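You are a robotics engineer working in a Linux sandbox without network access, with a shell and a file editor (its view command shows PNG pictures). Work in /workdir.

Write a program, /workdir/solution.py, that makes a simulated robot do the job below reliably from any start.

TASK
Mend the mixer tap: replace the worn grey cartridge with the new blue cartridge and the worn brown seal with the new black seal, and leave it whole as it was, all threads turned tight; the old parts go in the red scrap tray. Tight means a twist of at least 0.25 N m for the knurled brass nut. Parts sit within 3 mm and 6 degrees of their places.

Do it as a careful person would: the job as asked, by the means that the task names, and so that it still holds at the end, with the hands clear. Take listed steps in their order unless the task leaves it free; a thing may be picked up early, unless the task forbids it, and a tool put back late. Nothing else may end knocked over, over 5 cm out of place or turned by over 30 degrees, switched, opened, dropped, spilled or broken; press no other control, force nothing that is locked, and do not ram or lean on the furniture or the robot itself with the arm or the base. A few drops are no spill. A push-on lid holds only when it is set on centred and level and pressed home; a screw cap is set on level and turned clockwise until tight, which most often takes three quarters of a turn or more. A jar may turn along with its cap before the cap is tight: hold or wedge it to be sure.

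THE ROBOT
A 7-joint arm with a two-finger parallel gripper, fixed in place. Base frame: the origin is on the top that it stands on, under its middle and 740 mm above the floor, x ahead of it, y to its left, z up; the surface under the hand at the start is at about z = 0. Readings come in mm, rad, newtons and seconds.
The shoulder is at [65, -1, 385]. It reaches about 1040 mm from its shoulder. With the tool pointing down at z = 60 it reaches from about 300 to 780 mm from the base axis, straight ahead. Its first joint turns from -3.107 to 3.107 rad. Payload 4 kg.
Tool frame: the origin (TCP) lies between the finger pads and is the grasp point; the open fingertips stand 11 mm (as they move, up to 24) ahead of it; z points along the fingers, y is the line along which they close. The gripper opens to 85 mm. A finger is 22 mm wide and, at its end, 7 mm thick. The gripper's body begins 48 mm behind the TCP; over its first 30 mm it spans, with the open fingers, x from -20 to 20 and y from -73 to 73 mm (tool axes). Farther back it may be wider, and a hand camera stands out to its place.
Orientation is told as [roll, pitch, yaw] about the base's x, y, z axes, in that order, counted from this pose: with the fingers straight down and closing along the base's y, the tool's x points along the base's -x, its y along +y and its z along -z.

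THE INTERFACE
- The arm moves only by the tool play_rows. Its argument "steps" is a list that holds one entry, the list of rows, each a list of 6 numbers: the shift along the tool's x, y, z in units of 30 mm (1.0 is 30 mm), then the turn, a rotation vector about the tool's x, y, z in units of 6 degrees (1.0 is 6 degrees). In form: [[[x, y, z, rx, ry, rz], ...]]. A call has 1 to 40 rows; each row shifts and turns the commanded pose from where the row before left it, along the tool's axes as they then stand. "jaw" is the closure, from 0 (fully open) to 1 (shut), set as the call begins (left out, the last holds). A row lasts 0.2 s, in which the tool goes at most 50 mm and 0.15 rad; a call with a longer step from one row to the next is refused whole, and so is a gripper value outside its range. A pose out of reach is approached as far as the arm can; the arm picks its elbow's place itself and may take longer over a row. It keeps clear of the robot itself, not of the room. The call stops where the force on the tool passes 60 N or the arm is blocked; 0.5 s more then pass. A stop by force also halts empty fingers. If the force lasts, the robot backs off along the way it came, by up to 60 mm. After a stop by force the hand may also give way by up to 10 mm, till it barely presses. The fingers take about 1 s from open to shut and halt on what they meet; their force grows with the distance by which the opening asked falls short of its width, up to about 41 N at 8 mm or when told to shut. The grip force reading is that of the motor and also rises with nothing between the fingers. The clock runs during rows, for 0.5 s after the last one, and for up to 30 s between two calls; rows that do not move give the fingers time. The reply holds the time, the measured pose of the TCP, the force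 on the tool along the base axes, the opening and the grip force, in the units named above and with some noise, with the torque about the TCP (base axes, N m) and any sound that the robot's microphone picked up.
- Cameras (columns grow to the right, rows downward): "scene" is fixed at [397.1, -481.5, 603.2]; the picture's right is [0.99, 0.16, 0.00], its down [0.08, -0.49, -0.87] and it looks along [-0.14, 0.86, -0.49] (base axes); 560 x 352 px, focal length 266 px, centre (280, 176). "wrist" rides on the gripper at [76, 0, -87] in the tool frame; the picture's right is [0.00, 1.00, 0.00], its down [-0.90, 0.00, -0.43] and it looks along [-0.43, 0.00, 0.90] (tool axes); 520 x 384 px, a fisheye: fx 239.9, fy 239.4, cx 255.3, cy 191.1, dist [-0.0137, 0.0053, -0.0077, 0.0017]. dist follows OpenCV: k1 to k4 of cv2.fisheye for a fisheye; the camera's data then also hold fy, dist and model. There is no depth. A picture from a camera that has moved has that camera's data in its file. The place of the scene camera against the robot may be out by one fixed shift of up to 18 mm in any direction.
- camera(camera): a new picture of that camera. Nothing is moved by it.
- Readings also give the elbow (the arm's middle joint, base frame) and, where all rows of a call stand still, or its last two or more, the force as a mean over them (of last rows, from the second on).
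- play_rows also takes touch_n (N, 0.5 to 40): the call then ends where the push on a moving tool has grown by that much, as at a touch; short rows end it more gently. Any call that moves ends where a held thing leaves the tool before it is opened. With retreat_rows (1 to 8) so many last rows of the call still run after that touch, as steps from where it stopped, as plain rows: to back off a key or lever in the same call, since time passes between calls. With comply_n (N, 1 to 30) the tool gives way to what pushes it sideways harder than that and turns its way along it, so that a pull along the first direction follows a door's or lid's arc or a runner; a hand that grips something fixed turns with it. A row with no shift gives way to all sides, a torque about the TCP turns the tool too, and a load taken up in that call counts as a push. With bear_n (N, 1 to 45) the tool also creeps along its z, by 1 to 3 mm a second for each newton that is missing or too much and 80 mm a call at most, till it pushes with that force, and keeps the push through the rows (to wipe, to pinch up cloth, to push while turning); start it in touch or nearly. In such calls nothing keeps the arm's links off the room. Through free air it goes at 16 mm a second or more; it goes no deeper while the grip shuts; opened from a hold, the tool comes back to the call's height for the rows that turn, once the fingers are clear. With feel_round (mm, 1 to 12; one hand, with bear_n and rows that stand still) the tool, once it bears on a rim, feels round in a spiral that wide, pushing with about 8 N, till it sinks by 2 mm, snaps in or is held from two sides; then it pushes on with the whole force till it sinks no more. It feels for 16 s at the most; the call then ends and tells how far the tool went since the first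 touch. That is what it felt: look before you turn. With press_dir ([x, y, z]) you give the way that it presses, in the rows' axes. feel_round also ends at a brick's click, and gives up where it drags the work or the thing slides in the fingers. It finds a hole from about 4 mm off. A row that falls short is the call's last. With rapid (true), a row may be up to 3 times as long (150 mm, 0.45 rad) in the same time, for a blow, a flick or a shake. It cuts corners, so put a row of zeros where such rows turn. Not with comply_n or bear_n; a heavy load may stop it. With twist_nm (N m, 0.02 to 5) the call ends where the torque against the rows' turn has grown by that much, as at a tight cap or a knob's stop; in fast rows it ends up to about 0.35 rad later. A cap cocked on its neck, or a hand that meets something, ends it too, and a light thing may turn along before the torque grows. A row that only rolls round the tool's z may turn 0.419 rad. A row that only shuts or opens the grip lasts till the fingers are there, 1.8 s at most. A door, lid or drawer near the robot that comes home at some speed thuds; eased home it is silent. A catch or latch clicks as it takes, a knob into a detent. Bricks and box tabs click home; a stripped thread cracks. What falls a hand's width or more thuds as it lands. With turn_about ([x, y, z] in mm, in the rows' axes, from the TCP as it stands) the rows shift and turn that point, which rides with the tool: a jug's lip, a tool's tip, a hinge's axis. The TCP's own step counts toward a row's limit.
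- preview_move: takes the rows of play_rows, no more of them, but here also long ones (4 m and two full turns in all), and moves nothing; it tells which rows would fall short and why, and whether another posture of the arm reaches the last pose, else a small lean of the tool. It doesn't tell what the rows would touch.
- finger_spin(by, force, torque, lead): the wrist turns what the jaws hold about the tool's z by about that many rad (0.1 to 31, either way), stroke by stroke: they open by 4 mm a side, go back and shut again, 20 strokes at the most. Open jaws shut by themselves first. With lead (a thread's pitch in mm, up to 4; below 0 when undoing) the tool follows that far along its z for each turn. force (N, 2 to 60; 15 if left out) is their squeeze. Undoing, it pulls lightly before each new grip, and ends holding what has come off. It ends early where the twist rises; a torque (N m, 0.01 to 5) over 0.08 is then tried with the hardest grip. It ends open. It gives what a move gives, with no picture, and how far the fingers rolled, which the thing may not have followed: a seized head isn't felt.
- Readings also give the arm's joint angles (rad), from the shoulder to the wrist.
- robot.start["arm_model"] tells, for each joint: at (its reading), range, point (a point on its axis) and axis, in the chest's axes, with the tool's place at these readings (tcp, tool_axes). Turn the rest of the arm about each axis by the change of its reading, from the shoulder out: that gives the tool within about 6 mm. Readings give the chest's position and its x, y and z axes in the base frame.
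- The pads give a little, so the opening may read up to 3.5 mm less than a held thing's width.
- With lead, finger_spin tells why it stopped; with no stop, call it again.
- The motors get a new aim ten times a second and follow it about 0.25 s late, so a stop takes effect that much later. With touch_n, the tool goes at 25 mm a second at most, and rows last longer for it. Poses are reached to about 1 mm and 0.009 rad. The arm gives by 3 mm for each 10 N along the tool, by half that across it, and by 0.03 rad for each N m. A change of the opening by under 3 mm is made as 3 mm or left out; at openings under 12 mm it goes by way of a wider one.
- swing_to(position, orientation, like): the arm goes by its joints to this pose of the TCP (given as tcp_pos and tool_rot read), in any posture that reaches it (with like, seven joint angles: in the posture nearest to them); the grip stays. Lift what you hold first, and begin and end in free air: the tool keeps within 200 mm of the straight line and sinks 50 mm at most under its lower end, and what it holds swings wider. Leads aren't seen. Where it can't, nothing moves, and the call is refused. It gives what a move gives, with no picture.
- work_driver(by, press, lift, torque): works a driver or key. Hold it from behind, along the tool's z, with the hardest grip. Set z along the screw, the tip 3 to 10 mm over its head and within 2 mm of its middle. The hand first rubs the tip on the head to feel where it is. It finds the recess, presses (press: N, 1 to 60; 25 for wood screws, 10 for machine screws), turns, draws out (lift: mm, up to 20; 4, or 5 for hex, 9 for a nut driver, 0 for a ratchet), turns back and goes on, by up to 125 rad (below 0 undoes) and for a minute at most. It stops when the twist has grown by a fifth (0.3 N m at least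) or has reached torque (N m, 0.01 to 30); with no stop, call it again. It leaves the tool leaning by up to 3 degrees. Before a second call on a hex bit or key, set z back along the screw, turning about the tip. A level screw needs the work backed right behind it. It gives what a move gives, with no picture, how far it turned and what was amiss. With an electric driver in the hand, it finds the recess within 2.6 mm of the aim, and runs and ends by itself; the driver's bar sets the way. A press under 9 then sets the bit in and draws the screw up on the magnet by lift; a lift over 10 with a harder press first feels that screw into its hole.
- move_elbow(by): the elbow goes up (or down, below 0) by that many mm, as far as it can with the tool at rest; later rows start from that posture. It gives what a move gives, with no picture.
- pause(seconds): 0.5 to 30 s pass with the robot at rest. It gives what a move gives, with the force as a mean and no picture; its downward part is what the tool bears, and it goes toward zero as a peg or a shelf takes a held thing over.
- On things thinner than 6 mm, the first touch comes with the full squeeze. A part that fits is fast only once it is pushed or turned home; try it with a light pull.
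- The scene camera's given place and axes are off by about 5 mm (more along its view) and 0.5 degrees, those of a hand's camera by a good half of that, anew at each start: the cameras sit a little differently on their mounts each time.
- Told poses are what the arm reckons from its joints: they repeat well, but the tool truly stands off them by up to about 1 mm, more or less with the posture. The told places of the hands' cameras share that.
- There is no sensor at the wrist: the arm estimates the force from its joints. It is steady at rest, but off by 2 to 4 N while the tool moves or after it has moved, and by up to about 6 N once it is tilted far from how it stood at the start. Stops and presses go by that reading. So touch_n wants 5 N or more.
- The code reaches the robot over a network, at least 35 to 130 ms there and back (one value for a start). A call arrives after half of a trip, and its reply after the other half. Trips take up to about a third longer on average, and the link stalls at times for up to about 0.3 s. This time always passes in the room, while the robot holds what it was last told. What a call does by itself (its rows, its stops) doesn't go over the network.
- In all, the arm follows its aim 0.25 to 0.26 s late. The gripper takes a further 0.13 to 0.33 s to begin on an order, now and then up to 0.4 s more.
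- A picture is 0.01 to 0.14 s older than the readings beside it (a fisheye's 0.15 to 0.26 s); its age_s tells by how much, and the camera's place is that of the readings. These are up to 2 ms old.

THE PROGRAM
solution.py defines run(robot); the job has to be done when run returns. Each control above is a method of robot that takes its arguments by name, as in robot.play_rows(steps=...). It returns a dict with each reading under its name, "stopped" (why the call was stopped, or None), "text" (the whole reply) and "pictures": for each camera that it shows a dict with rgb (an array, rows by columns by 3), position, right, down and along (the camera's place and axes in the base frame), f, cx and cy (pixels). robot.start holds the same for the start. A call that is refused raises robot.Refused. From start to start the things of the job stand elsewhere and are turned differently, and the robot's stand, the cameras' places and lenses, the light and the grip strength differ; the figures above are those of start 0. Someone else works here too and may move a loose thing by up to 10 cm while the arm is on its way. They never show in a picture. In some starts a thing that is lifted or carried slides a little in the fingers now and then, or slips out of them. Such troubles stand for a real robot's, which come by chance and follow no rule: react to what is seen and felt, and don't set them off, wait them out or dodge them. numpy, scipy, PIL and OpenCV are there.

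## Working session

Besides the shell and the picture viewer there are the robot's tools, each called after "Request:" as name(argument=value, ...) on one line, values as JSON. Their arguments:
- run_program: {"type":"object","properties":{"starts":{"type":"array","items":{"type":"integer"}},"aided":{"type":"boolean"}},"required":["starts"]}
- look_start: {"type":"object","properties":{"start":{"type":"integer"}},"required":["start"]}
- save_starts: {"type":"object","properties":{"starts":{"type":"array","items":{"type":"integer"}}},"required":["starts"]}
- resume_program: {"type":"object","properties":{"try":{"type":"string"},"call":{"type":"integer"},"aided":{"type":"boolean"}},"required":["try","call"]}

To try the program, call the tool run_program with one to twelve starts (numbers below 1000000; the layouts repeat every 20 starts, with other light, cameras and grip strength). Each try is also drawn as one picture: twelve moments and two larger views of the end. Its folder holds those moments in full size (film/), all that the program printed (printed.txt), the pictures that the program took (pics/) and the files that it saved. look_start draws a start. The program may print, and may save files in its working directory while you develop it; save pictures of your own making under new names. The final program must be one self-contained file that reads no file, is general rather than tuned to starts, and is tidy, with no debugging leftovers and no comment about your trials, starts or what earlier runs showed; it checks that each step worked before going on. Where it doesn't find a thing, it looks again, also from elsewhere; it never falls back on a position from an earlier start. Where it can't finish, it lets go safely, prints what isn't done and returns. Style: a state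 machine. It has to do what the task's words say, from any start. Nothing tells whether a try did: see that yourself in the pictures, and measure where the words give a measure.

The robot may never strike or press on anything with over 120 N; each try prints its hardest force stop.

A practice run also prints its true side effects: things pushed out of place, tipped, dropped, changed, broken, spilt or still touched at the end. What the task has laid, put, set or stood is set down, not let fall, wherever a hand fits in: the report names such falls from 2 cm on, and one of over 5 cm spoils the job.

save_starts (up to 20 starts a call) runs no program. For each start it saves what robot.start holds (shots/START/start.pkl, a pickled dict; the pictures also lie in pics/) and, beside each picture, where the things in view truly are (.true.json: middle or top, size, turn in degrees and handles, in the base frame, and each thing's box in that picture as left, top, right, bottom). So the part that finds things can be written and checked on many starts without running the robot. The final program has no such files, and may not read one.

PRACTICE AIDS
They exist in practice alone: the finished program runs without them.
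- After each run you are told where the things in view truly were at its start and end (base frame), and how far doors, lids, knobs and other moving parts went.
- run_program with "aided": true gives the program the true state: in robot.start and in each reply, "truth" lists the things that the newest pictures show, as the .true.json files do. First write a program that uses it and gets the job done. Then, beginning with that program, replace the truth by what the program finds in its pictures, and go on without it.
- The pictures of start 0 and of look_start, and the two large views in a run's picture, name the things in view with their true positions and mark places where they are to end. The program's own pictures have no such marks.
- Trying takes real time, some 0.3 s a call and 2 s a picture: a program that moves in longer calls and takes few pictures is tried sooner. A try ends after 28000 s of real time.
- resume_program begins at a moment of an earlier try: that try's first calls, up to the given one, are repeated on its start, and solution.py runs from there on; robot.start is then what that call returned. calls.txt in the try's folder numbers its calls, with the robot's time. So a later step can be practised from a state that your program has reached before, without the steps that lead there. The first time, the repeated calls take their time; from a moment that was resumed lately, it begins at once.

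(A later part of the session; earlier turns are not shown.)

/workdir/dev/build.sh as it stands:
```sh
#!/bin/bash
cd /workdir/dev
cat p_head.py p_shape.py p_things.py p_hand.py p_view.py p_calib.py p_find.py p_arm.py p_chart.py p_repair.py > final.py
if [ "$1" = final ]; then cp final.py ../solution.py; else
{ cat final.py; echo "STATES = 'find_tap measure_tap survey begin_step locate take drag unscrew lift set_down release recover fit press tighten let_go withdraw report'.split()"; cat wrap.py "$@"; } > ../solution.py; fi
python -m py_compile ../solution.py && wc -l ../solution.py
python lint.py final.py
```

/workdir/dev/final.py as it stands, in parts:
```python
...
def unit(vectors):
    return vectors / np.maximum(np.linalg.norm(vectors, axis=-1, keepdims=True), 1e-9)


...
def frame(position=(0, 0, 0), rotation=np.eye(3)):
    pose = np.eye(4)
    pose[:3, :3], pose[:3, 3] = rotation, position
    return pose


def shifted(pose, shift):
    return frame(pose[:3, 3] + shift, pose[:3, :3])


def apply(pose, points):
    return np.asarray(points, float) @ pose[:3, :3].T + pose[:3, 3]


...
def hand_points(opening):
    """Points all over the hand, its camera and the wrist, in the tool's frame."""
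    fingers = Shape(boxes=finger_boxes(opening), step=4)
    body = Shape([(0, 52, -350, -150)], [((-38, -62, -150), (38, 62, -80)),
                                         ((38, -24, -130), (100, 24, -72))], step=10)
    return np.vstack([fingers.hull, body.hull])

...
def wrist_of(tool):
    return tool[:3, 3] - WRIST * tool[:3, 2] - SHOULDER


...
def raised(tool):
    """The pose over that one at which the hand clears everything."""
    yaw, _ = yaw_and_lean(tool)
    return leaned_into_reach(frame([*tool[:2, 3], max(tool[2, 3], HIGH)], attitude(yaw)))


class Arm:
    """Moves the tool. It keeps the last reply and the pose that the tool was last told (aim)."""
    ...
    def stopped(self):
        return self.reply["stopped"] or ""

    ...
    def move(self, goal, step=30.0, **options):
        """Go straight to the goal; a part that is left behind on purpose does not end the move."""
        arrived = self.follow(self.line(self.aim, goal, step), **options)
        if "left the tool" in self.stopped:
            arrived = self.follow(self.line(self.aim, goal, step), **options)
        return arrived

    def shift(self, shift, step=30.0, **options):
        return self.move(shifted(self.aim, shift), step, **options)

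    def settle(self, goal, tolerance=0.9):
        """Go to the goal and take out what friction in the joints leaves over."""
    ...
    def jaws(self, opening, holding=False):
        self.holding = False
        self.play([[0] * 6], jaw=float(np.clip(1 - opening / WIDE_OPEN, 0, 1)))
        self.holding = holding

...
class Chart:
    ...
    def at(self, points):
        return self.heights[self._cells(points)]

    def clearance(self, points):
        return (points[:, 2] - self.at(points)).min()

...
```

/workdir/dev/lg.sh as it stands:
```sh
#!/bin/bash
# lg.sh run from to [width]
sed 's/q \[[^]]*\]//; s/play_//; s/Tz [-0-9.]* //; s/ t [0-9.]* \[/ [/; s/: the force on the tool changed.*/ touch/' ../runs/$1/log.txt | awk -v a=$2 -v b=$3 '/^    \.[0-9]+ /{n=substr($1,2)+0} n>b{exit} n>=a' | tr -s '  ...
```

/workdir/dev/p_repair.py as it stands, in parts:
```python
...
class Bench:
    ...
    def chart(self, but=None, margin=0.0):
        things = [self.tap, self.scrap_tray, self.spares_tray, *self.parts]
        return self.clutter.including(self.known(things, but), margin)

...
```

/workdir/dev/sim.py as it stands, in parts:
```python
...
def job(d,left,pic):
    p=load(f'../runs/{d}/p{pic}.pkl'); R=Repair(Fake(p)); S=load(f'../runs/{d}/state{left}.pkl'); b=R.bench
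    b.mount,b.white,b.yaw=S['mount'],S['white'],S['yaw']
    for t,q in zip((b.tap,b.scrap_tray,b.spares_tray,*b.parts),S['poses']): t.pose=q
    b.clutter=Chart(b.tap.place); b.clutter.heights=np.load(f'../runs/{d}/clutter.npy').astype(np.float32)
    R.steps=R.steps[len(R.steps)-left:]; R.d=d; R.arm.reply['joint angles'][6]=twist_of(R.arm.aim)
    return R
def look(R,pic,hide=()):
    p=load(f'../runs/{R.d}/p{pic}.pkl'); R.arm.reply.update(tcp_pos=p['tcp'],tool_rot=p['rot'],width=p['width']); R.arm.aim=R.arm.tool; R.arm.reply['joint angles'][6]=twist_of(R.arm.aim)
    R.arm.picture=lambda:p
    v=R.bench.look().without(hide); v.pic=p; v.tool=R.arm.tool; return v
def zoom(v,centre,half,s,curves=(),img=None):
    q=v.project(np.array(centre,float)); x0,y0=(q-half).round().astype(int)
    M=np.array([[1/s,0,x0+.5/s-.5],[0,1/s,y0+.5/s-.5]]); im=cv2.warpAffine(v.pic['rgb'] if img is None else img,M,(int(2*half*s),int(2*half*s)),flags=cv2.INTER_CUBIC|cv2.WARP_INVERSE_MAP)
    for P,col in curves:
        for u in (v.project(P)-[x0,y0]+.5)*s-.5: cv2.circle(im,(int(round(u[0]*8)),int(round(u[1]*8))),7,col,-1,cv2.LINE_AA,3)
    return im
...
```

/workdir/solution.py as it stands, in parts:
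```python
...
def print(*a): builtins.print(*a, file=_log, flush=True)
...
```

View /workdir/runs/032_start3/film.png

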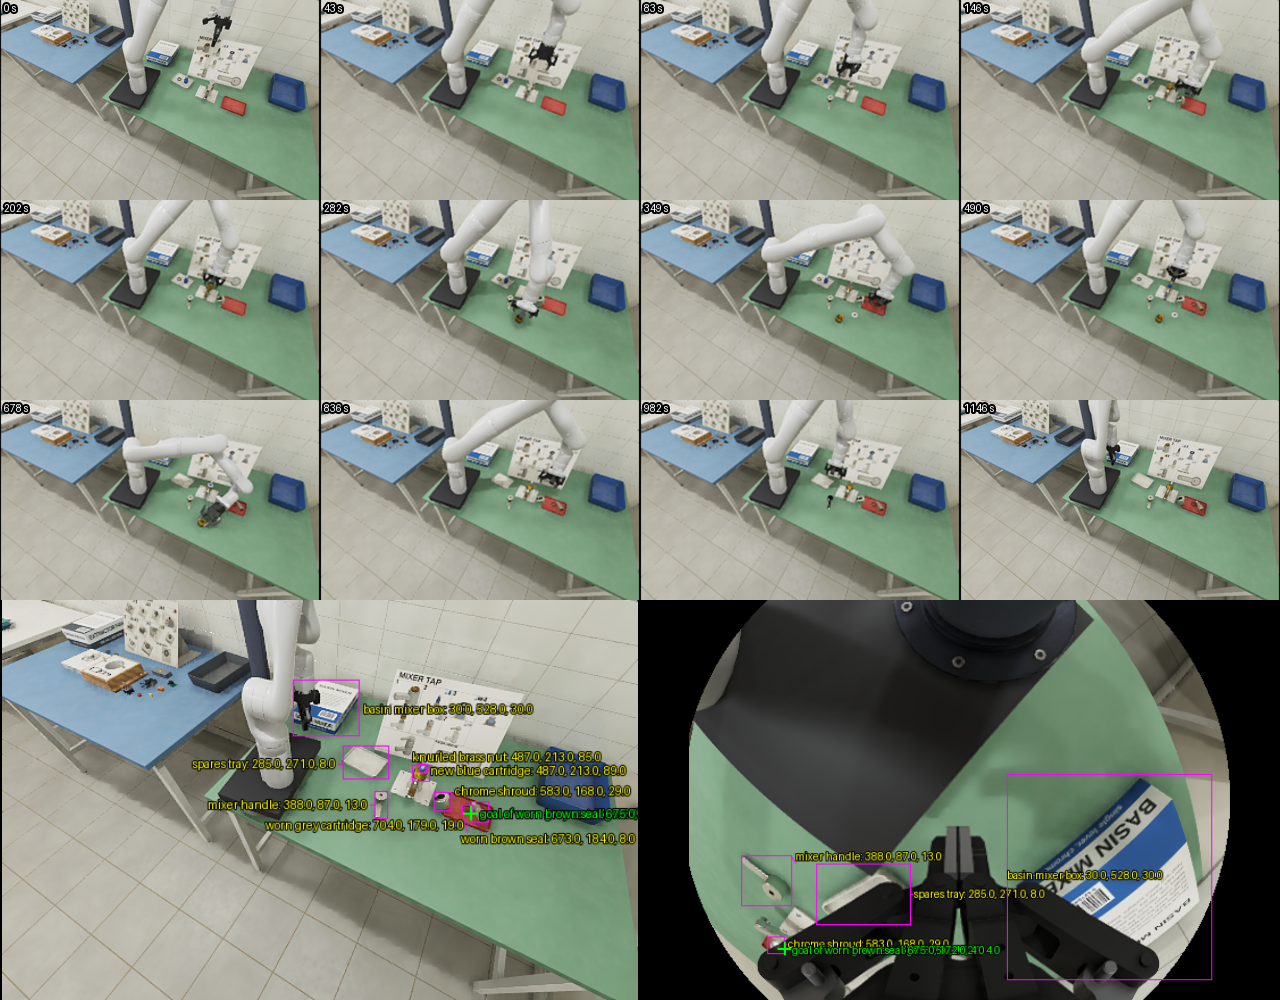

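```bash
cd /workdir/dev; ./build.sh final >/dev/null; cat final.py > ../solution.py; cat >> ../solution.py <<'E'

def run(robot):
    np.set_printoptions(precision=2, suppress=True)
    a = Arm(robot)
    def show(tag): print(tag, a.reply['tcp_pos'], a.reply['joint angles'], [l for l in a.reply['text'].split('\n') if 'reach' in l or 'stop' in l])
    show('start')
    a.move(raised(a.aim)); show('up')
    a.move(raised(a.aim)); show('up')
    out = unit(wrist_of(a.aim) * [1, 1, 0])
    a.shift(40 * out); show('out')
    a.move(raised(a.aim)); show('up')
E
```

```text
(no output)
```

Request:
resume_program(try="032_start3", call=727)

```text
start 3: the program ran to its end; ended at 1136 s after 4 calls; force stops 0; side effects: none; picture: runs/033_start3/film.png
truly, at the start (base frame, mm): new blue cartridge middle [314.0, 263.0, 40.0], turned -15.0 degrees; new black seal middle [258.0, 278.0, 8.0], turned -15.0 degrees; chrome shroud middle [487.0, 213.0, 87.0], turned -7.0 degrees; mixer handle middle [483.0, 182.0, 119.0], turned -7.0 degrees; red scrap tray top [673.0, 171.0, 4.0], turned -7.0 degrees; tap leaflet middle [513.0, 449.0, 133.0], turned 0.0 degrees; spares tray middle [285.0, 271.0, 8.0], turned -15.0 degrees; red scrap tray middle [673.0, 171.0, 8.0], turned -7.0 degrees
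truly, at the end (base frame, mm): new blue cartridge middle [487.0, 213.0, 89.0], turned -6.0 degrees; chrome shroud middle [583.0, 168.0, 29.0], turned -167.0 degrees; mixer handle middle [388.0, 87.0, 13.0], turned -174.0 degrees; knurled brass nut middle [487.0, 213.0, 85.0], turned -31.0 degrees; worn grey cartridge middle [704.0, 179.0, 19.0], turned -149.0 degrees; worn brown seal middle [673.0, 184.0, 8.0], turned -5.0 degrees; red scrap tray top [675.0, 172.0, 4.0], turned -7.0 degrees; basin mixer box middle [30.0, 528.0, 30.0], turned -4.0 degrees; spares tray middle [285.0, 271.0, 8.0], turned -15.0 degrees
start [49.6, 237.4, 139.5] [1.545, 0.485, -0.099, 2.477, 0.241, 0.232, 1.939] ["out of reach, approached as far as the arm can: row 2 (row 2: the arm would meet the robot's body; short by 28.0 mm and 0.0 rad)"]
up [49.5, 237.5, 139.3] [1.545, 0.487, -0.099, 2.477, 0.241, 0.232, 1.939] ["out of reach, approached as far as the arm can: row 1 (row 1: the arm would meet the robot's body; short by 29.0 mm and 0.0 rad)"]
up [49.5, 237.5, 139.3] [1.545, 0.487, -0.099, 2.477, 0.241, 0.232, 1.939] ["out of reach, approached as far as the arm can: row 1 (row 1: the arm would meet the robot's body; short by 29.0 mm and 0.0 rad)"]
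out [47.8, 277.2, 139.4] [1.517, 0.522, -0.134, 2.351, 0.236, 0.328, 1.946] []
up [47.8, 276.1, 340.1] [1.288, 0.014, -0.326, 2.077, 0.007, 1.047, 2.189] []
```

```bash
cd /workdir/dev; cat final.py > ../solution.py; cat >> ../solution.py <<'E'

def run(robot):
    np.set_printoptions(precision=2, suppress=True)
    a = Arm(robot)
    def show(tag): print(tag, a.reply['tcp_pos'], a.reply['ft_force'], a.reply['ft_torque'], a.reply['joint angles'], [l for l in a.reply['text'].split('\n') if 'reach' in l or 'stop' in l])
    show('start')
    for i in range(8):
        a.shift(5 * a.aim[:3, 2], 5, touch_n=12); show(i)
    a.shift(-40 * a.aim[:3, 2]); show('back')
    for i in range(3):
        t = shifted(a.aim, 40 * a.aim[:3, 2]) if i == 0 else t
        a.move(t, 5, touch_n=12); show('in')
E
```

```text
(no output)
```

Request:
resume_program(try="032_start3", call=560)

```text
start 3: the program ran to its end; ended at 868 s after 12 calls; force stops 0; side effects: wj tap cartridge is still touched; picture: runs/034_start3/film.png
truly, at the start (base frame, mm): new blue cartridge middle [314.0, 263.0, 40.0], turned -15.0 degrees; new black seal middle [258.0, 278.0, 8.0], turned -15.0 degrees; chrome shroud middle [487.0, 213.0, 87.0], turned -7.0 degrees; mixer handle middle [483.0, 182.0, 119.0], turned -7.0 degrees; red scrap tray top [673.0, 171.0, 4.0], turned -7.0 degrees; tap leaflet middle [513.0, 449.0, 133.0], turned 0.0 degrees; spares tray middle [285.0, 271.0, 8.0], turned -15.0 degrees; red scrap tray middle [673.0, 171.0, 8.0], turned -7.0 degrees
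truly, at the end (base frame, mm): chrome shroud middle [583.0, 168.0, 29.0], turned -167.0 degrees; mixer handle middle [388.0, 87.0, 13.0], turned -174.0 degrees; knurled brass nut middle [487.0, 213.0, 85.0], turned -31.0 degrees; worn grey cartridge middle [704.0, 179.0, 19.0], turned -149.0 degrees; worn brown seal middle [673.0, 184.0, 8.0], turned -5.0 degrees; red scrap tray top [675.0, 172.0, 4.0], turned -7.0 degrees; red scrap tray middle [675.0, 172.0, 8.0], turned -7.0 degrees; tap leaflet middle [513.0, 449.0, 133.0], turned 0.0 degrees; spares tray middle [285.0, 271.0, 8.0], turned -15.0 degrees
start [556.3, 170.9, 78.1] [1.0, 1.1, -0.8] [-0.28, -0.14, -0.03] [0.876, 0.942, 0.555, 2.042, 0.639, -0.192, -1.859] []
0 [558.7, 170.6, 74.0] [0.4, -1.0, -0.3] [-0.02, -0.18, 0.14] [0.873, 0.955, 0.555, 2.035, 0.634, -0.199, -1.859] []
1 [560.0, 171.4, 72.5] [1.0, -0.1, 0.1] [-0.08, -0.21, 0.08] [0.86, 0.955, 0.543, 2.028, 0.639, -0.199, -1.854] ["stopped in row 1: the force on the tool changed by as much as was asked; the commanded pose now lies on the row's line, as far along as the tool got"]
2 [560.2, 171.2, 72.3] [2.1, -1.0, 1.5] [0.25, 0.1, 0.08] [0.852, 0.951, 0.532, 2.023, 0.641, -0.185, -1.848] ["stopped in row 1: the force on the tool changed by as much as was asked; the commanded pose now lies on the row's line, as far along as the tool got"]
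3 [560.5, 172.1, 71.4] [-2.9, -1.6, 10.4] [0.7, 0.54, 0.28] [0.845, 0.951, 0.527, 2.025, 0.644, -0.195, -1.845] []
4 [560.8, 172.8, 70.7] [-9.4, -0.6, 18.0] [0.81, 0.7, 0.52] [0.826, 0.948, 0.513, 2.021, 0.654, -0.199, -1.84] []
5 [562.6, 172.8, 69.9] [2.2, 0.1, 0.2] [0.01, 0.22, -0.12] [0.798, 0.941, 0.492, 2.018, 0.663, -0.202, -1.829] ["stopped in row 1: the force on the tool changed by as much as was asked; the commanded pose now lies on the row's line, as far along as the tool got"]
6 [562.4, 173.6, 70.0] [1.0, -0.3, 1.2] [0.14, 0.07, -0.09] [0.799, 0.941, 0.492, 2.018, 0.66, -0.204, -1.826] ["stopped in row 1: the force on the tool changed by as much as was asked; the commanded pose now lies on the row's line, as far along as the tool got"]
7 [564.8, 171.5, 65.5] [1.5, -1.5, 0.1] [0.1, -0.03, 0.14] [0.777, 0.949, 0.476, 2.009, 0.668, -0.206, -1.822] []
back [545.9, 174.2, 100.9] [2.0, -1.4, 1.4] [0.17, 0.17, 0.05] [0.817, 0.845, 0.482, 2.073, 0.658, -0.155, -1.803] []
in [564.7, 171.4, 65.8] [3.5, -1.5, 0.5] [0.15, 0.27, 0.16] [0.775, 0.946, 0.471, 2.009, 0.637, -0.202, -1.791] []
in [564.6, 172.0, 65.4] [3.7, -2.7, -0.4] [0.2, 0.21, 0.2] [0.775, 0.948, 0.471, 2.009, 0.637, -0.204, -1.791] []
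in [564.6, 172.0, 65.4] [4.0, -2.8, -0.2] [0.21, 0.22, 0.21] [0.775, 0.948, 0.471, 2.011, 0.637, -0.206, -1.791] []
```

```bash
cd /workdir/dev; cat > y1.py <<'E'
from sim import *
R=job('032_start3',4,560); b=R.bench
v=look(R,560); t=R.arm.tool
for p in ([560,171.4,72.5],[564.7,171.4,65.8]):
    T=frame(p,t[:3,:3]); print(apply(np.linalg.inv(T),np.array([[487,213,125.]])))
    print(b.chart(R.part).clearance(apply(T,hand_points(65))))
print([ (p.name, p.pose is not None and p.pose[:3,3]) for p in b.parts])
print(b.chart(R.part).at(np.array([487,213,0.])))
T=shifted(t,47*t[:3,2]); print(T[:3,3],apply(np.linalg.inv(T),np.array([[487,213,125.]])), b.chart(R.part).clearance(apply(T,hand_points(65))))
E
python y1.py
```

```text
[[-53.2   -9.4  -83.05]]
24.278059032318183
[[-53.76  -8.48 -91.16]]
18.023254117841404
[('handle', array([384.39, 117.05,  25.  ])), ('shroud', array([591.13, 167.46,  12.59])), ('nut', array([485.84, 212.45,  69.  ])), ('pressure ring', array([485.84, 212.45,  91.  ])), ('worn seal', array([671.93, 182.77,   4.  ])), ('worn cartridge', array([722.46, 147.75,  18.95])), ('new cartridge', array([485.84, 212.45,  53.  ])), ('new seal', array([485.84, 212.45,  83.  ]))]
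125.0
[578.31 168.11  37.07] [[ -53.21  -10.59 -123.05]] 7.821559029271523
```

```bash
cd /workdir/dev; ./lg.sh 032_start10 500 696 170 | grep -E 'choose_grip|examine|truth|touch|SET_DOWN|FIT|DROP|fit_in|Stopped' | cut -c1-150 | head -80
```

```text
FORCED DROP
 examine(handle) -> (0.48 <[-153.7 0.7 25. ] tilt 180 yaw 54>) p514 4.4s
 truth - mine [-0.4 0.3 0.5] tilt 180 yaw 48.0 48
 choose_grip() -> Grip<[-155.2 6.4 25.8] tilt 154 yaw 105> w42+14.0 up[1. 0.1 0. ] p514 0.2s
 .520 10 {'touch_n': 12} [-155.1 6.4 25.7] L25.7 F [-1.3, 0.6, 3.6] w 55.9 
SET_DOWN [handle] call 521 t 815.5
 .527 12 {'touch_n': 7} [-113.8 -7.2 35.9] L53.2 F [3.1, 0.4, -3.6] w 41.6 stopped in row 12 touch
 examine(handle) -> (0.44 <[-119.8 38.1 25. ] tilt 180 yaw 103>) p536 4.4s
 truth - mine [ 0.6 -0.5 0.5] tilt 180 yaw 98.0 97
 choose_grip() -> Grip<[-124.9 41.1 25.8] tilt 154 yaw 150> w42+14.0 up[1. 0.1 0. ] p536 0.2s
 .541 9 {'touch_n': 12} [-124.4 41.3 25.9] L25.7 F [0.5, 0.0, 1.3] w 56.4 
SET_DOWN [handle] call 542 t 859.5
 .548 12 {'touch_n': 7} [-111.1 0.9 35.9] L53.2 F [1.8, 0.2, -2.9] w 42.1 stopped in row 12 touch
 examine(handle) -> (0.42 <[-134.6 45.4 25. ] tilt 180 yaw 121>) p557 4.1s
 truth - mine [-0.9 -0.3 0.5] tilt 180 yaw 116.0 115
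 choose_grip() -> Grip<[-140.4 46.9 25.8] tilt 154 yaw 165> w42+14.0 up[1. 0.1 0. ] p557 0.2s
 .563 9 {'touch_n': 12} [-140.4 46.7 26.3] L25.8 F [1.3, -0.7, 1.4] w 56.4 
SET_DOWN [handle] call 564 t 903.6
 .570 12 {'touch_n': 7} [-111.3 -5.7 35.6] L53.0 F [3.9, 1.4, -2.3] w 42.1 stopped in row 12 touch
 examine(handle) -> (0.43 <[-108.4 36. 25. ] tilt 180 yaw 99>) p579 4.2s
 truth - mine [-0.4 0.6 0.5] tilt 180 yaw 94.0 93
 choose_grip() -> Grip<[-113.5 39. 25.8] tilt 154 yaw 150> w42+14.0 up[1. 0.1 0. ] p579 0.2s
 .584 10 {'touch_n': 12} [-113.4 38.6 25.6] L25.7 F [2.5, 0.1, 1.0] w 56.4 
SET_DOWN [handle] call 585 t 947.0
 .591 12 {'touch_n': 7} [-111.3 -1.9 35.9] L52.8 F [3.0, -0.5, -2.8] w 41.6 stopped in row 12 touch
 examine(handle) -> (0.42 <[-131. 43.7 25. ] tilt 180 yaw 120>) p600 4.2s
 truth - mine [-0.3 -0.4 0.5] tilt 180 yaw 115.0 114
 choose_grip() -> Grip<[-136.7 45.2 25.8] tilt 154 yaw 165> w42+14.0 up[1. 0.1 0. ] p600 0.2s
 .606 9 {'touch_n': 12} [-136.5 46. 25.4] L26.0 F [-0.3, -0.2, -0.7] w 55.9 
SET_DOWN [handle] call 607 t 990.9
 .613 12 {'touch_n': 7} [-112.6 -4.6 35.5] L53.4 F [4.2, -1.0, -3.1] w 42.1 stopped in row 12 touch
 examine(handle) -> (0.43 <[-119.3 32. 25. ] tilt 180 yaw 102>) p622 4.4s
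 truth - mine [-0.2 0.4 0.5] tilt 180 yaw 97.0 96
 choose_grip() -> Grip<[-115.1 36.2 25.8] tilt 154 yaw 45> w42+14.0 up[1. 0.1 0. ] p622 0.2s
 .628 9 {'touch_n': 12} [-115.4 36.6 25.9] L25.7 F [-1.8, -0.2, 4.7] w 55.9 
SET_DOWN [handle] call 629 t 1032.4
 .635 12 {'touch_n': 7} [-128.9 -15.5 36. ] L53.8 F [1.7, -0.6, -4.7] w 41.2 stopped in row 12 touch
 examine(handle) -> (0.46 <[-120. 14.3 25. ] tilt 180 yaw 84>) p644 4.4s
 truth - mine [-0.2 0.1 0.5] tilt 180 yaw 78.0 78
 choose_grip() -> Grip<[-115.8 18.5 25.8] tilt 154 yaw 45> w42+14.0 up[1. 0.1 0. ] p644 0.2s
 .649 9 {'touch_n': 12} [-115.2 17.6 26.1] L25.6 F [-0.4, -1.2, 3.3] w 56.4 
SET_DOWN [handle] call 651 t 1072.2
 examine(handle) -> (0.49 <[-118.5 16.9 25. ] tilt 180 yaw 81>) p668 4.5s
 truth - mine [-0.2 -0.5 0.5] tilt 180 yaw 75.0 75
 choose_grip() -> Grip<[-114.3 21.1 25.8] tilt 154 yaw 45> w42+14.0 up[1. 0.1 0. ] p668 0.2s
 .673 9 {'touch_n': 12} [-114.5 20.8 26. ] L25.8 F [-1.5, -0.1, 2.1] w 56.4 
SET_DOWN [handle] call 674 t 1128.1
 .680 12 {'touch_n': 7} [-126.8 -8.7 37.5] L53.5 F [0.8, -1.5, -5.1] w 41.6 stopped in row 9 touch
 examine(handle) -> (0.30 <[-130.7 -18.2 22. ] tilt 90 yaw -176>) p695 13.4s
Stopped: the handle does not get fitted.
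```

```bash
cd /workdir/dev; ./lg.sh 032_start10 186 204 200; echo; ./lg.sh 032_start16 402 420 200; echo; for d in ../runs/03[0-2]_*; do echo $d $(grep -A7 -m1 'LIFT \[worn seal\]' $d/log.txt | grep -oE ' w [0-9.]+|left the' | tr -d '\n'); done
```

```text
 .186 2 [ -0. -0.1 146.6] L0.1 F [-0.1, 1.2, 2.1] w 47.1 
 .187 9 {'touch_n': 12} [ -0.2 0. 107.5] L0.0 F [-0.3, 1.7, 0.3] w 47.1 
 .188 1 {'jaw': 1.0} [ 0.2 0.1 107.8] L0.2 F [1.0, 1.3, 0.4] w 32.9 
LIFT [worn seal] call 188 t 300.0
 .189 6 [ -0.9 -0.5 127.2] L0.2 F [-2.2, 0.7, -12.6] w 32.9 
 .190 1 {'jaw': 0.51} [ 0.3 -0. 130.5] L0.2 F [-1.1, -0.8, 1.4] w 42.1 
 .191 1 [ -0.1 0.7 117.8] L0.2 F [-1.1, -0.3, 1.2] w 42.1 
 .192 1 {'jaw': 0.74} [ -0.3 0.6 117.6] L0.2 F [-1.6, -0.3, 1.1] w 32.9 
 .193 4 [ 0.5 0.3 148.1] L0.3 F [-1.2, -0.8, -2.7] w 23.2 stopped in row 4: the held thing left the tool; the commanded pose is 
RECOVER [worn seal] call 193 t 307.2
The worn seal has slipped out of the fingers.
 .194 1 {'jaw': 0.45} [ 0.5 0.3 148.1] L0.3 F [-0.7, -1.0, -2.7] w 46.7 
 .195 2 [ 0.1 0.5 198.3] L0.3 F [-0.7, 0.0, -1.1] w 46.7 
 .196 pause {'seconds': 2} [ 0.5 0.4 197.9] L0.3 F [-0.8, -0.2, -0.8] w 46.7 
LOCATE [worn seal] call 196 t 312.2
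 .197 1 {'jaw': 0.0} [ 0.5 0.4 197.9] L0.3 F [-0.8, -0.1, -1.0] w 84.9 
 .198 1 [ -0.3 0. 170.2] L0.1 F [-0.8, 0.5, 0.6] w 84.9 
 .199 1 [ -0.3 -0.1 170. ] L0.1 F [-0.9, 0.4, 0.0] w 84.9 
 T [ 0.5 -0.5 113. ] tilt 5 yaw -6.0 [107.0, 119.0]
 L[is_seated] worn seal 0.09 <[ 0.5 -0. 82.1] tilt 0 yaw 0>
 is_seated() -> True p200 0.1s
 truth - mine [ 0.5 -0.5 27.3] tilt 5 yaw -6.0 -6
TAKE [worn seal] call 200 t 315.3
 choose_grip() -> Grip<[ 0. 0. 107.1] tilt 180 yaw -90> w33+14.0 up[0. 0. 1.] p200 0.1s
 .201 1 {'jaw': 0.45} [ 0.2 -0. 170.3] L0.1 F [-0.8, 0.3, -0.1] w 46.7 
 .202 2 [ 0.5 0.2 147.4] L0.1 F [-0.9, 1.6, 1.2] w 46.7 
 .203 9 {'touch_n': 12} [ -0.1 -0.1 107.6] L0.1 F [-1.8, 0.2, 2.1] w 46.7 
 .204 1 {'jaw': 1.0} [ -0. -0.1 107.9] L0.1 F [-1.5, 0.4, 0.8] w 32.9 
LIFT [worn seal] call 204 t 321.8

 .402 2 [ 0.2 -0.3 146.8] L0.3 F [-0.3, -1.0, 0.4] w 47.3 
 .403 9 {'touch_n': 12} [ -0.4 -0.7 107.2] L0.4 F [-0.8, 0.5, -0.5] w 47.3 
 .404 1 {'jaw': 1.0} [ 0.4 -0. 107.3] L0.3 F [0.4, -0.4, -0.2] w 32.8 
LIFT [worn seal] call 404 t 600.1
 .405 6 [ 1.3 1.2 134.6] L0.4 F [2.1, -0.5, -1.0] w 32.8 
 .406 1 {'jaw': 0.51} [ 0.7 0.8 133.7] L0.2 F [2.4, -0.4, 0.5] w 41.7 
 .407 1 [ 0.3 -0.3 117.7] L0.2 F [1.6, -0.6, 0.3] w 41.7 
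 .408 1 {'jaw': 0.74} [ 0.6 -0.1 118.1] L0.3 F [3.3, -2.0, 0.7] w 33.6 
 .409 4 [ 0. 0.1 147.1] L0.2 F [-0.3, 0.1, -2.6] w 22.7 stopped in row 4: the held thing left the tool; the commanded pose is 
RECOVER [worn seal] call 409 t 606.9
The worn seal has slipped out of the fingers.
 .410 1 {'jaw': 0.45} [ -0.3 -0.2 146.8] L0.2 F [-0.8, 0.0, -2.4] w 47.6 
 .411 2 [ 0.1 -0.6 197.6] L0.2 F [-0.2, 0.6, -2.2] w 47.6 
 .412 pause {'seconds': 2} [ 0.4 -0.5 197.2] L0.2 F [-0.2, 0.4, -2.3] w 47.6 
LOCATE [worn seal] call 412 t 611.8
 .413 1 {'jaw': 0.0} [ 0.3 -0.6 197.2] L0.2 F [-0.2, 0.4, -2.3] w 85.1 
 .414 1 [ 0.1 -0.1 170.2] L0.2 F [-0.6, -1.7, -1.1] w 85.1 
 .415 1 [ -0.1 -0.4 169.7] L0.1 F [-0.4, -1.6, -1.3] w 85.1 
 T [ -2.7 -2.2 112. ] tilt 20 yaw -40.0 [101.0, 124.0]
 L[is_seated] worn seal 0.08 <[-0. -0. 82.4] tilt 0 yaw -0>
 is_seated() -> False p416 0.1s
 .417 3 [ 0.2 89.7 189.2] L0.2 F [-0.6, -1.6, -2.0] w 85.1 
 .418 1 [ -0.1 89.9 189.6] L0.2 F [-0.8, -1.6, -1.7] w 85.1 
 T [ -2.7 -2.2 112. ] tilt 20 yaw -40.0 [101.0, 124.0]
 .420 3 [ -0.3 -10.1 190. ] L0.3 F [-0.4, -0.3, -0.6] w 85.1 

../runs/030_start100
../runs/030_start101
../runs/030_start102
../runs/031_start0 w 32.6 w 41.5 w 41.5 w 33.3 w 22.8 w 22.8
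../runs/031_start2 w 32.9 w 42.0 w 42.0 w 32.9 w 23.2 w 23.2
../runs/031_start5 w 32.8 w 42.0 w 42.0 w 32.8 w 23.2 w 23.2
../runs/031_start6
../runs/032_start1 w 32.8 w 41.6 w 41.6 w 41.6 w 41.6 w 33.2 w 22.8
../runs/032_start10 w 32.9 w 42.1 w 42.1 w 32.9 w 23.2left the
../runs/032_start14 w 32.9 w 41.4 w 41.4 w 33.7 w 23.3 w 23.3
../runs/032_start16 w 32.8 w 41.7 w 41.7 w 33.6 w 22.7left the
../runs/032_start19 w 32.9 w 41.6 w 41.6 w 41.6 w 33.6 w 22.8
../runs/032_start3 w 32.7 w 42.1 w 42.1 w 33.5 w 23.5 w 23.5
../runs/032_start6
../runs/032_start7 w 32.9 w 41.5 w 41.5 w 32.9 w 22.9 w 22.9grep: ../runs/030_start100/log.txt: No such file or directory
grep: ../runs/030_start101/log.txt: No such file or directory
grep: ../runs/030_start102/log.txt: No such file or directory
```

```bash
cd /workdir/dev; for d in ../runs/02[2-9]_*; do [ -f $d/log.txt ] && echo ${d#../runs/} $(grep -A7 -m1 'LIFT \[worn seal\]' $d/log.txt | grep -oE ' w [0-9.]+|left the' | tr -d '\n'); done | awk 'NF>1' | cut -c1-90 | tail -42; ./lg.sh 032_start10 204 222 150
```

```text
022_start11 w 32.8 w 42.0 w 42.0 w 33.2 w 16.5 w 16.5
022_start15 w 32.9 w 42.0 w 42.0 w 33.6 w 16.1 w 8.4
022_start2 w 32.9 w 42.0 w 42.0 w 32.9 w 16.1 w 16.1
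022_start3 w 32.7 w 42.1 w 42.1 w 32.7 w 16.5 w 16.5
022_start4 w 32.7 w 42.2 w 42.2 w 33.1 w 16.0 w 16.0
022_start5 w 32.8 w 42.0 w 42.0 w 42.0 w 33.2 w 16.5
022_start6 w 32.9 w 42.0 w 42.0 w 33.2 w 16.3 w 16.3
022_start7 w 32.9 w 41.5 w 41.5 w 33.5 w 16.1 w 16.1
022_start8 w 32.8 w 42.5 w 42.5 w 32.8 w 15.5 w 15.5
022_start9 w 32.8 w 41.6 w 41.6 w 33.1 w 16.0 w 16.0
024_start10 w 32.9 w 42.1 w 42.1 w 32.9 w 16.1 w 16.1
024_start15 w 32.9 w 42.0 w 42.0 w 33.6 w 16.1 w 16.1
024_start4 w 32.7 w 42.2 w 42.2 w 32.7 w 16.0 w 16.0
024_start9 w 32.8 w 41.6 w 41.6 w 41.6 w 33.1 w 17.6
025_start10 w 32.9 w 42.1 w 42.1 w 32.9 w 29.2left the
025_start11 w 32.8 w 42.0 w 42.0 w 42.0 w 33.2 w 27.2left the
025_start12 w 32.8 w 42.0 w 42.0 w 33.1 w 27.2 w 27.2
025_start13 w 32.8 w 41.6 w 41.6 w 32.8 w 28.4 w 28.4
025_start15 w 32.9 w 42.0 w 42.0 w 33.6 w 27.1left the
025_start16 w 32.8 w 41.7 w 41.7 w 32.8 w 29.1left the
025_start17 w 32.9 w 41.6 w 41.6 w 32.9 w 28.0 w 28.0
025_start4 w 32.7 w 42.2 w 42.2 w 32.7 w 28.5 w 28.5
026_start13 w 32.8 w 41.6 w 41.6 w 32.8 w 22.9 w 22.9
027_start10 w 32.9 w 42.1 w 42.1 w 32.9 w 23.2left the
027_start11 w 32.8 w 42.0 w 42.0 w 33.2 w 23.5 w 23.5
027_start12 w 32.8 w 42.0 w 42.0 w 33.1 w 21.2 w 21.2
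027_start13 w 32.8 w 41.6 w 41.6 w 41.6 w 32.8 w 24.8left the
027_start15 w 32.9 w 42.0 w 42.0 w 33.6 w 23.2left the
027_start16 w 32.8 w 41.7 w 41.7 w 41.7 w 33.6 w 22.7left the
027_start18 w 32.8 w 42.0 w 42.0 w 33.3 w 23.2 w 23.2
027_start4 w 32.7 w 42.2 w 42.2 w 33.1 w 23.2left the
029_start0 w 32.6 w 41.5 w 41.5 w 33.3 w 20.4 w 16.0
029_start1 w 32.8 w 41.6 w 41.6 w 33.6 w 16.0 w 16.0
029_start14 w 32.9 w 41.4 w 41.4 w 33.7 w 8.9 w 0.0left the
029_start17 w 32.9 w 42.3 w 42.3 w 32.9 w 15.7 w 15.7
029_start19 w 32.9 w 41.6 w 41.6 w 33.6 w 16.1 w 16.1
029_start2 w 32.9 w 42.0 w 42.0 w 42.0 w 33.1 w 16.3
029_start5 w 32.8 w 42.0 w 42.0 w 42.0 w 33.2 w 16.5
029_start6 w 32.9 w 42.0 w 42.0 w 42.0 w 33.2 w 16.3
029_start7 w 32.9 w 41.5 w 41.5 w 33.5 w 15.5 w 15.5
029_start8 w 32.8 w 41.5 w 41.5 w 33.2 w 16.0 w 16.0
029_start9 w 32.8 w 41.6 w 41.6 w 33.7 w 16.0 w 16.0
 .204 1 {'jaw': 1.0} [ -0. -0.1 107.9] L0.1 F [-1.5, 0.4, 0.8] w 32.9 
LIFT [worn seal] call 204 t 321.8
 .205 6 [ -0.1 -0.1 129.5] L0.2 F [-2.6, 0.4, -1.4] w 26.5 
 .206 1 {'jaw': 0.51} [ 0.1 -0. 130.2] L0.2 F [-1.8, 0.8, -0.7] w 41.6 
 .207 1 [ 0.1 -0.8 117.5] L0.2 F [-0.8, -0.4, 1.2] w 41.6 
 .208 1 {'jaw': 0.74} [ 0.1 0.3 117.5] L0.2 F [-0.6, -0.2, 1.1] w 32.9 
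 .209 4 [ -0.1 0.3 148.8] L0.2 F [-0.9, 0.4, -1.2] w 23.2 
SET_DOWN [worn seal] call 209 t 328.6
 .210 15 [162.9 40. 76.5] L0.3 F [-1.8, 0.1, -0.1] w 23.2 
 .211 1 [162.5 40.2 76.9] L0.2 F [-1.9, 0.1, 0.0] w 23.2 
 T [162.3 38.8 62. ] tilt 5 yaw -5.0 [56.0, 68.0]
 follow(scrap tray) -> 0.64 p212 0.1s
 is_bare True 0.00 open 1.00 p212
 .213 6 [162.7 -5.8 40.8] L0.2 F [-1.3, -1.1, 1.0] w 23.2 
 .214 12 {'touch_n': 7} [162.7 -5.3 27.6] L0.2 F [-0.2, -1.4, 0.9] w 22.8 stopped in row 11 touch
RELEASE [worn seal] call 214 t 338.0
 .215 1 {'jaw': 0.45} [162.8 -5.2 27.6] L0.2 F [0.6, -1.4, 0.1] w 46.7 
 .216 3 [162.6 -5.4 54.5] L0.2 F [1.4, 0.1, -2.3] w 46.7 
LOCATE [worn seal] call 216 t 340.4
 .217 1 {'jaw': 0.0} [162.5 -5.3 54.3] L0.2 F [1.5, 0.0, -2.1] w 85.1 
 .218 4 [162.4 79.9 86.8] L0.2 F [-0.3, -1.2, -0.8] w 85.1 
 .219 1 [162.2 79.9 87.3] L0.2 F [-0.1, -0.8, -0.5] w 85.1 
 T [163. -6.3 8. ] tilt 0 yaw -4.0 [4.0, 12.0]
 .221 3 [162.4 -15.6 87.2] L0.2 F [-2.0, -0.1, 0.0] w 85.1 
 .222 1 [162.4 -15.1 87. ] L0.2 F [-1.9, -0.1, 0.5] w 85.1 
 T [163. -6.3 8. ] tilt 0 yaw -4.0 [4.0, 12.0]
 follow(scrap tray) -> 1.66 p223 0.1s
 examine(worn seal) -> (0.40 <[162. -6.6 4. ] tilt 0 yaw 90>) p223 1.0s
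The worn seal is in the scrap tray.
BEGIN_STEP [worn cartridge] call 223 t 346.6
LOCATE [worn cartridge] call 223 t 346.6
```

```bash
cd /workdir/dev; ./lg.sh 032_start1 190 300 170 | grep -E "choose_grip|examine|truth|touch|SET_DOWN|FIT|DROP|DRAG|fit_in|Stopped|jaw': 0.74" | cut -c1-150 | head -50
```

```text
 .195 1 {'jaw': 0.74} [ 0.7 0.6 117.8] L0.4 F [1.9, 0.7, 2.2] w 33.2 
SET_DOWN [worn seal] call 196 t 317.5
FORCED DROP
 examine(worn seal) -> (0.37 <[158.6 15.9 4. ] tilt 0 yaw -166>) p211 1.1s
 truth - mine [0.5 0.1 1.2] tilt 180 yaw 159.0 -165
 choose_grip() -> Grip<[158.6 15.9 28.1] tilt 180 yaw -90> w33+7.0 up[-0. 0. 1.] p211 0.1s
 .216 9 {'touch_n': 12} [160.2 16.5 32.6] L0.2 F [-1.3, 0.2, 6.3] w 40.4 
 examine(worn seal) -> (0.39 <[158.2 15.8 4. ] tilt 0 yaw 134>) p224 1.0s
 truth - mine [0.9 0.2 1.2] tilt 180 yaw 159.0 135
 choose_grip() -> Grip<[158.2 15.8 28.1] tilt 180 yaw -90> w33+7.0 up[ 0. -0. 1.] p224 0.1s
 .230 9 {'touch_n': 12} [158.9 16.1 32.3] L0.2 F [-2.1, 1.2, 7.1] w 40.8 
 examine(worn seal) -> (0.38 <[157.8 16.1 4. ] tilt 0 yaw -144>) p238 1.0s
 truth - mine [ 0.3 -0.1 1.2] tilt 180 yaw 160.0 -142
 choose_grip() -> Grip<[157.8 16.1 28.1] tilt 180 yaw 75> w33+7.0 up[-0. -0. 1.] p238 0.1s
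 .245 9 {'touch_n': 12} [158.3 15.8 32. ] L0.3 F [-1.3, 1.4, 5.5] w 40.8 
 examine(worn seal) -> (0.41 <[156.4 16.1 4. ] tilt 0 yaw -170>) p253 1.0s
 truth - mine [ 1.6 -0.1 1.2] tilt 180 yaw 160.0 -169
 choose_grip() -> None p253 0.2s
DRAG [worn seal] call 253 t 389.7
 .256 8 {'touch_n': 7} [145.5 19.2 35.7] L0.2 F [-0.8, 0.3, 0.8] w 0.0 stopped in row 8 touch
 examine(worn seal) -> (0.40 <[163.3 0.6 4. ] tilt 0 yaw -162>) p266 4.7s
 truth - mine [-5.7 15.2 1.2] tilt 180 yaw 160.0 -160
 choose_grip() -> Grip<[166.3 -4.6 28.1] tilt 180 yaw -60> w33+7.0 up[ 0. -0. 1.] p266 0.1s
 .273 9 {'touch_n': 12} [165.9 -4.2 28.5] L0.2 F [-0.6, 0.1, 0.8] w 40.0 
 .274 1 {'jaw': 0.74} [166. -4.2 28.6] L0.2 F [-0.4, 0.0, 1.0] w 22.8 
SET_DOWN [worn seal] call 274 t 423.9
 .282 12 {'touch_n': 7} [190.5 -24. 27.9] L0.1 F [-0.5, 1.1, -0.2] w 22.8 stopped in row 11 touch
 examine(worn seal) -> (0.41 <[187.5 -19.3 4. ] tilt 0 yaw -137>) p291 1.0s
 truth - mine [-0.5 -0.2 1. ] tilt 4 yaw 2.0 2
 choose_grip() -> Grip<[ 0. 0. 111.5] tilt 180 yaw -90> w22+14.0 up[0. 0. 1.] p297 0.2s
 .300 11 {'touch_n': 12} [ -0.1 0.2 110.5] L0.2 F [1.3, 0.8, 0.7] w 36.0 
```

```bash
cd /workdir/dev; cat > y2.py <<'E'
from sim import *
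R=job('032_start1',10,211); b=R.bench; ims=[]
for p in (208,211,215,229,244,291):
    try: v=look(R,p)
    except Exception as e: print(p,e); continue
    T=[t for t in v.pic['truth'] if 'brown' in t['name']]
    if T: c=T[0]['centre']; print(T[0])
    ims.append(zoom(v,c,50,3)[...,::-1])
cv2.imwrite('/tmp/a.png',np.hstack(ims))
E
python y2.py
```

```text
{'name': 'worn brown seal', 'centre': [660.0, 306.0, 8.0], 'size': [33.0, 33.0, 8.0], 'yaw': 159.0, 'tilt': 180, 'foot_top_z': [4.0, 12.0]}
```

View /tmp/a.png

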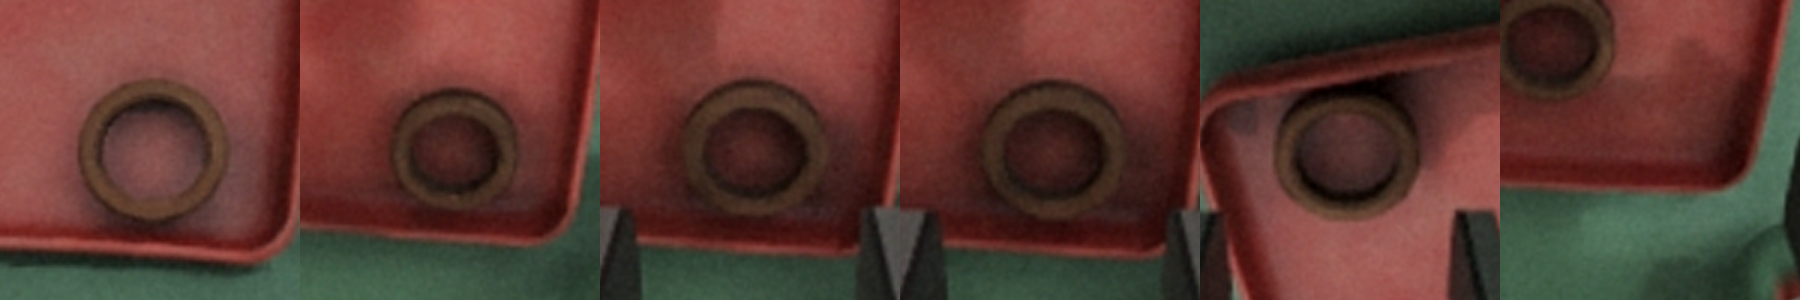

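```bash
cd /workdir/dev; ./lg.sh 032_start1 212 217 170; cat final.py > ../solution.py; cat >> ../solution.py <<'E'

def run(robot):
    np.set_printoptions(precision=2, suppress=True)
    a = Arm(robot)
    def show(tag): print(tag, a.reply['tcp_pos'], a.reply['ft_force'], a.reply['ft_torque'], a.opening, a.stopped[:20])
    show('start'); top = a.aim.copy()
    for op, dx, dy in ((40, 0, 0), (44, 0, 0), (47, 0, 0), (40, 3, 0), (40, 0, 2), (40, 0, -2)):
        a.jaws(op); t = top @ frame([dx, dy, 0]); a.settle(t); t[2, 3] = 28.1
        a.move(t, 5, touch_n=12); show((op, dx, dy)); a.move(top)
E
```

```text
 .212 1 {'jaw': 0.53} [159.1 5.3 88.3] L0.3 F [-0.5, 0.4, 0.4] w 40.4 
 .213 1 [159.5 15.9 68.7] L0.3 F [-0.4, 0.6, 0.5] w 40.4 
 .214 1 [159.3 16. 68.5] L0.3 F [-0.2, 0.7, 0.5] w 40.4 
 L[take] worn seal 0.41 <[158.6 16.3 4. ] tilt 0 yaw -166>
 .216 9 {'touch_n': 12} [160.2 16.5 32.6] L0.2 F [-1.3, 0.2, 6.3] w 40.4 
 .217 2 [158.8 16.5 68.7] L0.3 F [-1.1, 1.8, -0.6] w 40.4 
LOCATE [worn seal] call 217 t 343.1
```

Request:
resume_program(try="032_start1", call=215)

```text
start 1: the program ran to its end; ended at 369 s after 22 calls; force stops 0; side effects: none; picture: runs/035_start1/film.png
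truly, at the start (base frame, mm): new blue cartridge middle [362.0, 241.0, 40.0], turned -6.0 degrees; new black seal middle [304.0, 247.0, 8.0], turned -6.0 degrees; chrome shroud middle [502.0, 285.0, 87.0], turned 2.0 degrees; mixer handle middle [503.0, 254.0, 119.0], turned 2.0 degrees; red scrap tray top [693.0, 271.0, 4.0], turned 2.0 degrees; tap leaflet middle [395.0, 521.0, 133.0], turned -15.0 degrees; spares tray middle [332.0, 244.0, 8.0], turned -6.0 degrees
truly, at the end (base frame, mm): 
start [660.2, 305.9, 68.6] [-0.2, 0.7, 0.7] [-0.18, -0.21, 0.06] 40.4 
(40, 0, 0) [661.3, 306.5, 32.3] [-1.2, -0.5, 7.0] [-0.33, -0.02, 0.07] 40.4 
(44, 0, 0) [661.5, 306.0, 31.7] [-1.6, 0.9, 7.7] [-0.39, 0.05, 0.11] 44.4 
(47, 0, 0) [661.4, 305.7, 31.4] [-1.8, 2.0, 7.2] [-0.43, 0.11, 0.15] 47.6 
(40, 3, 0) [660.0, 302.8, 28.0] [-1.0, -0.6, 2.0] [-0.12, -0.36, 0.06] 40.4 
(40, 0, 2) [657.2, 305.6, 27.5] [0.1, 1.5, 0.8] [-0.42, 0.01, 0.07] 40.4 
(40, 0, -2) [663.6, 306.5, 34.1] [-1.2, -0.3, 10.6] [-0.04, 0.18, 0.01] 40.8
```

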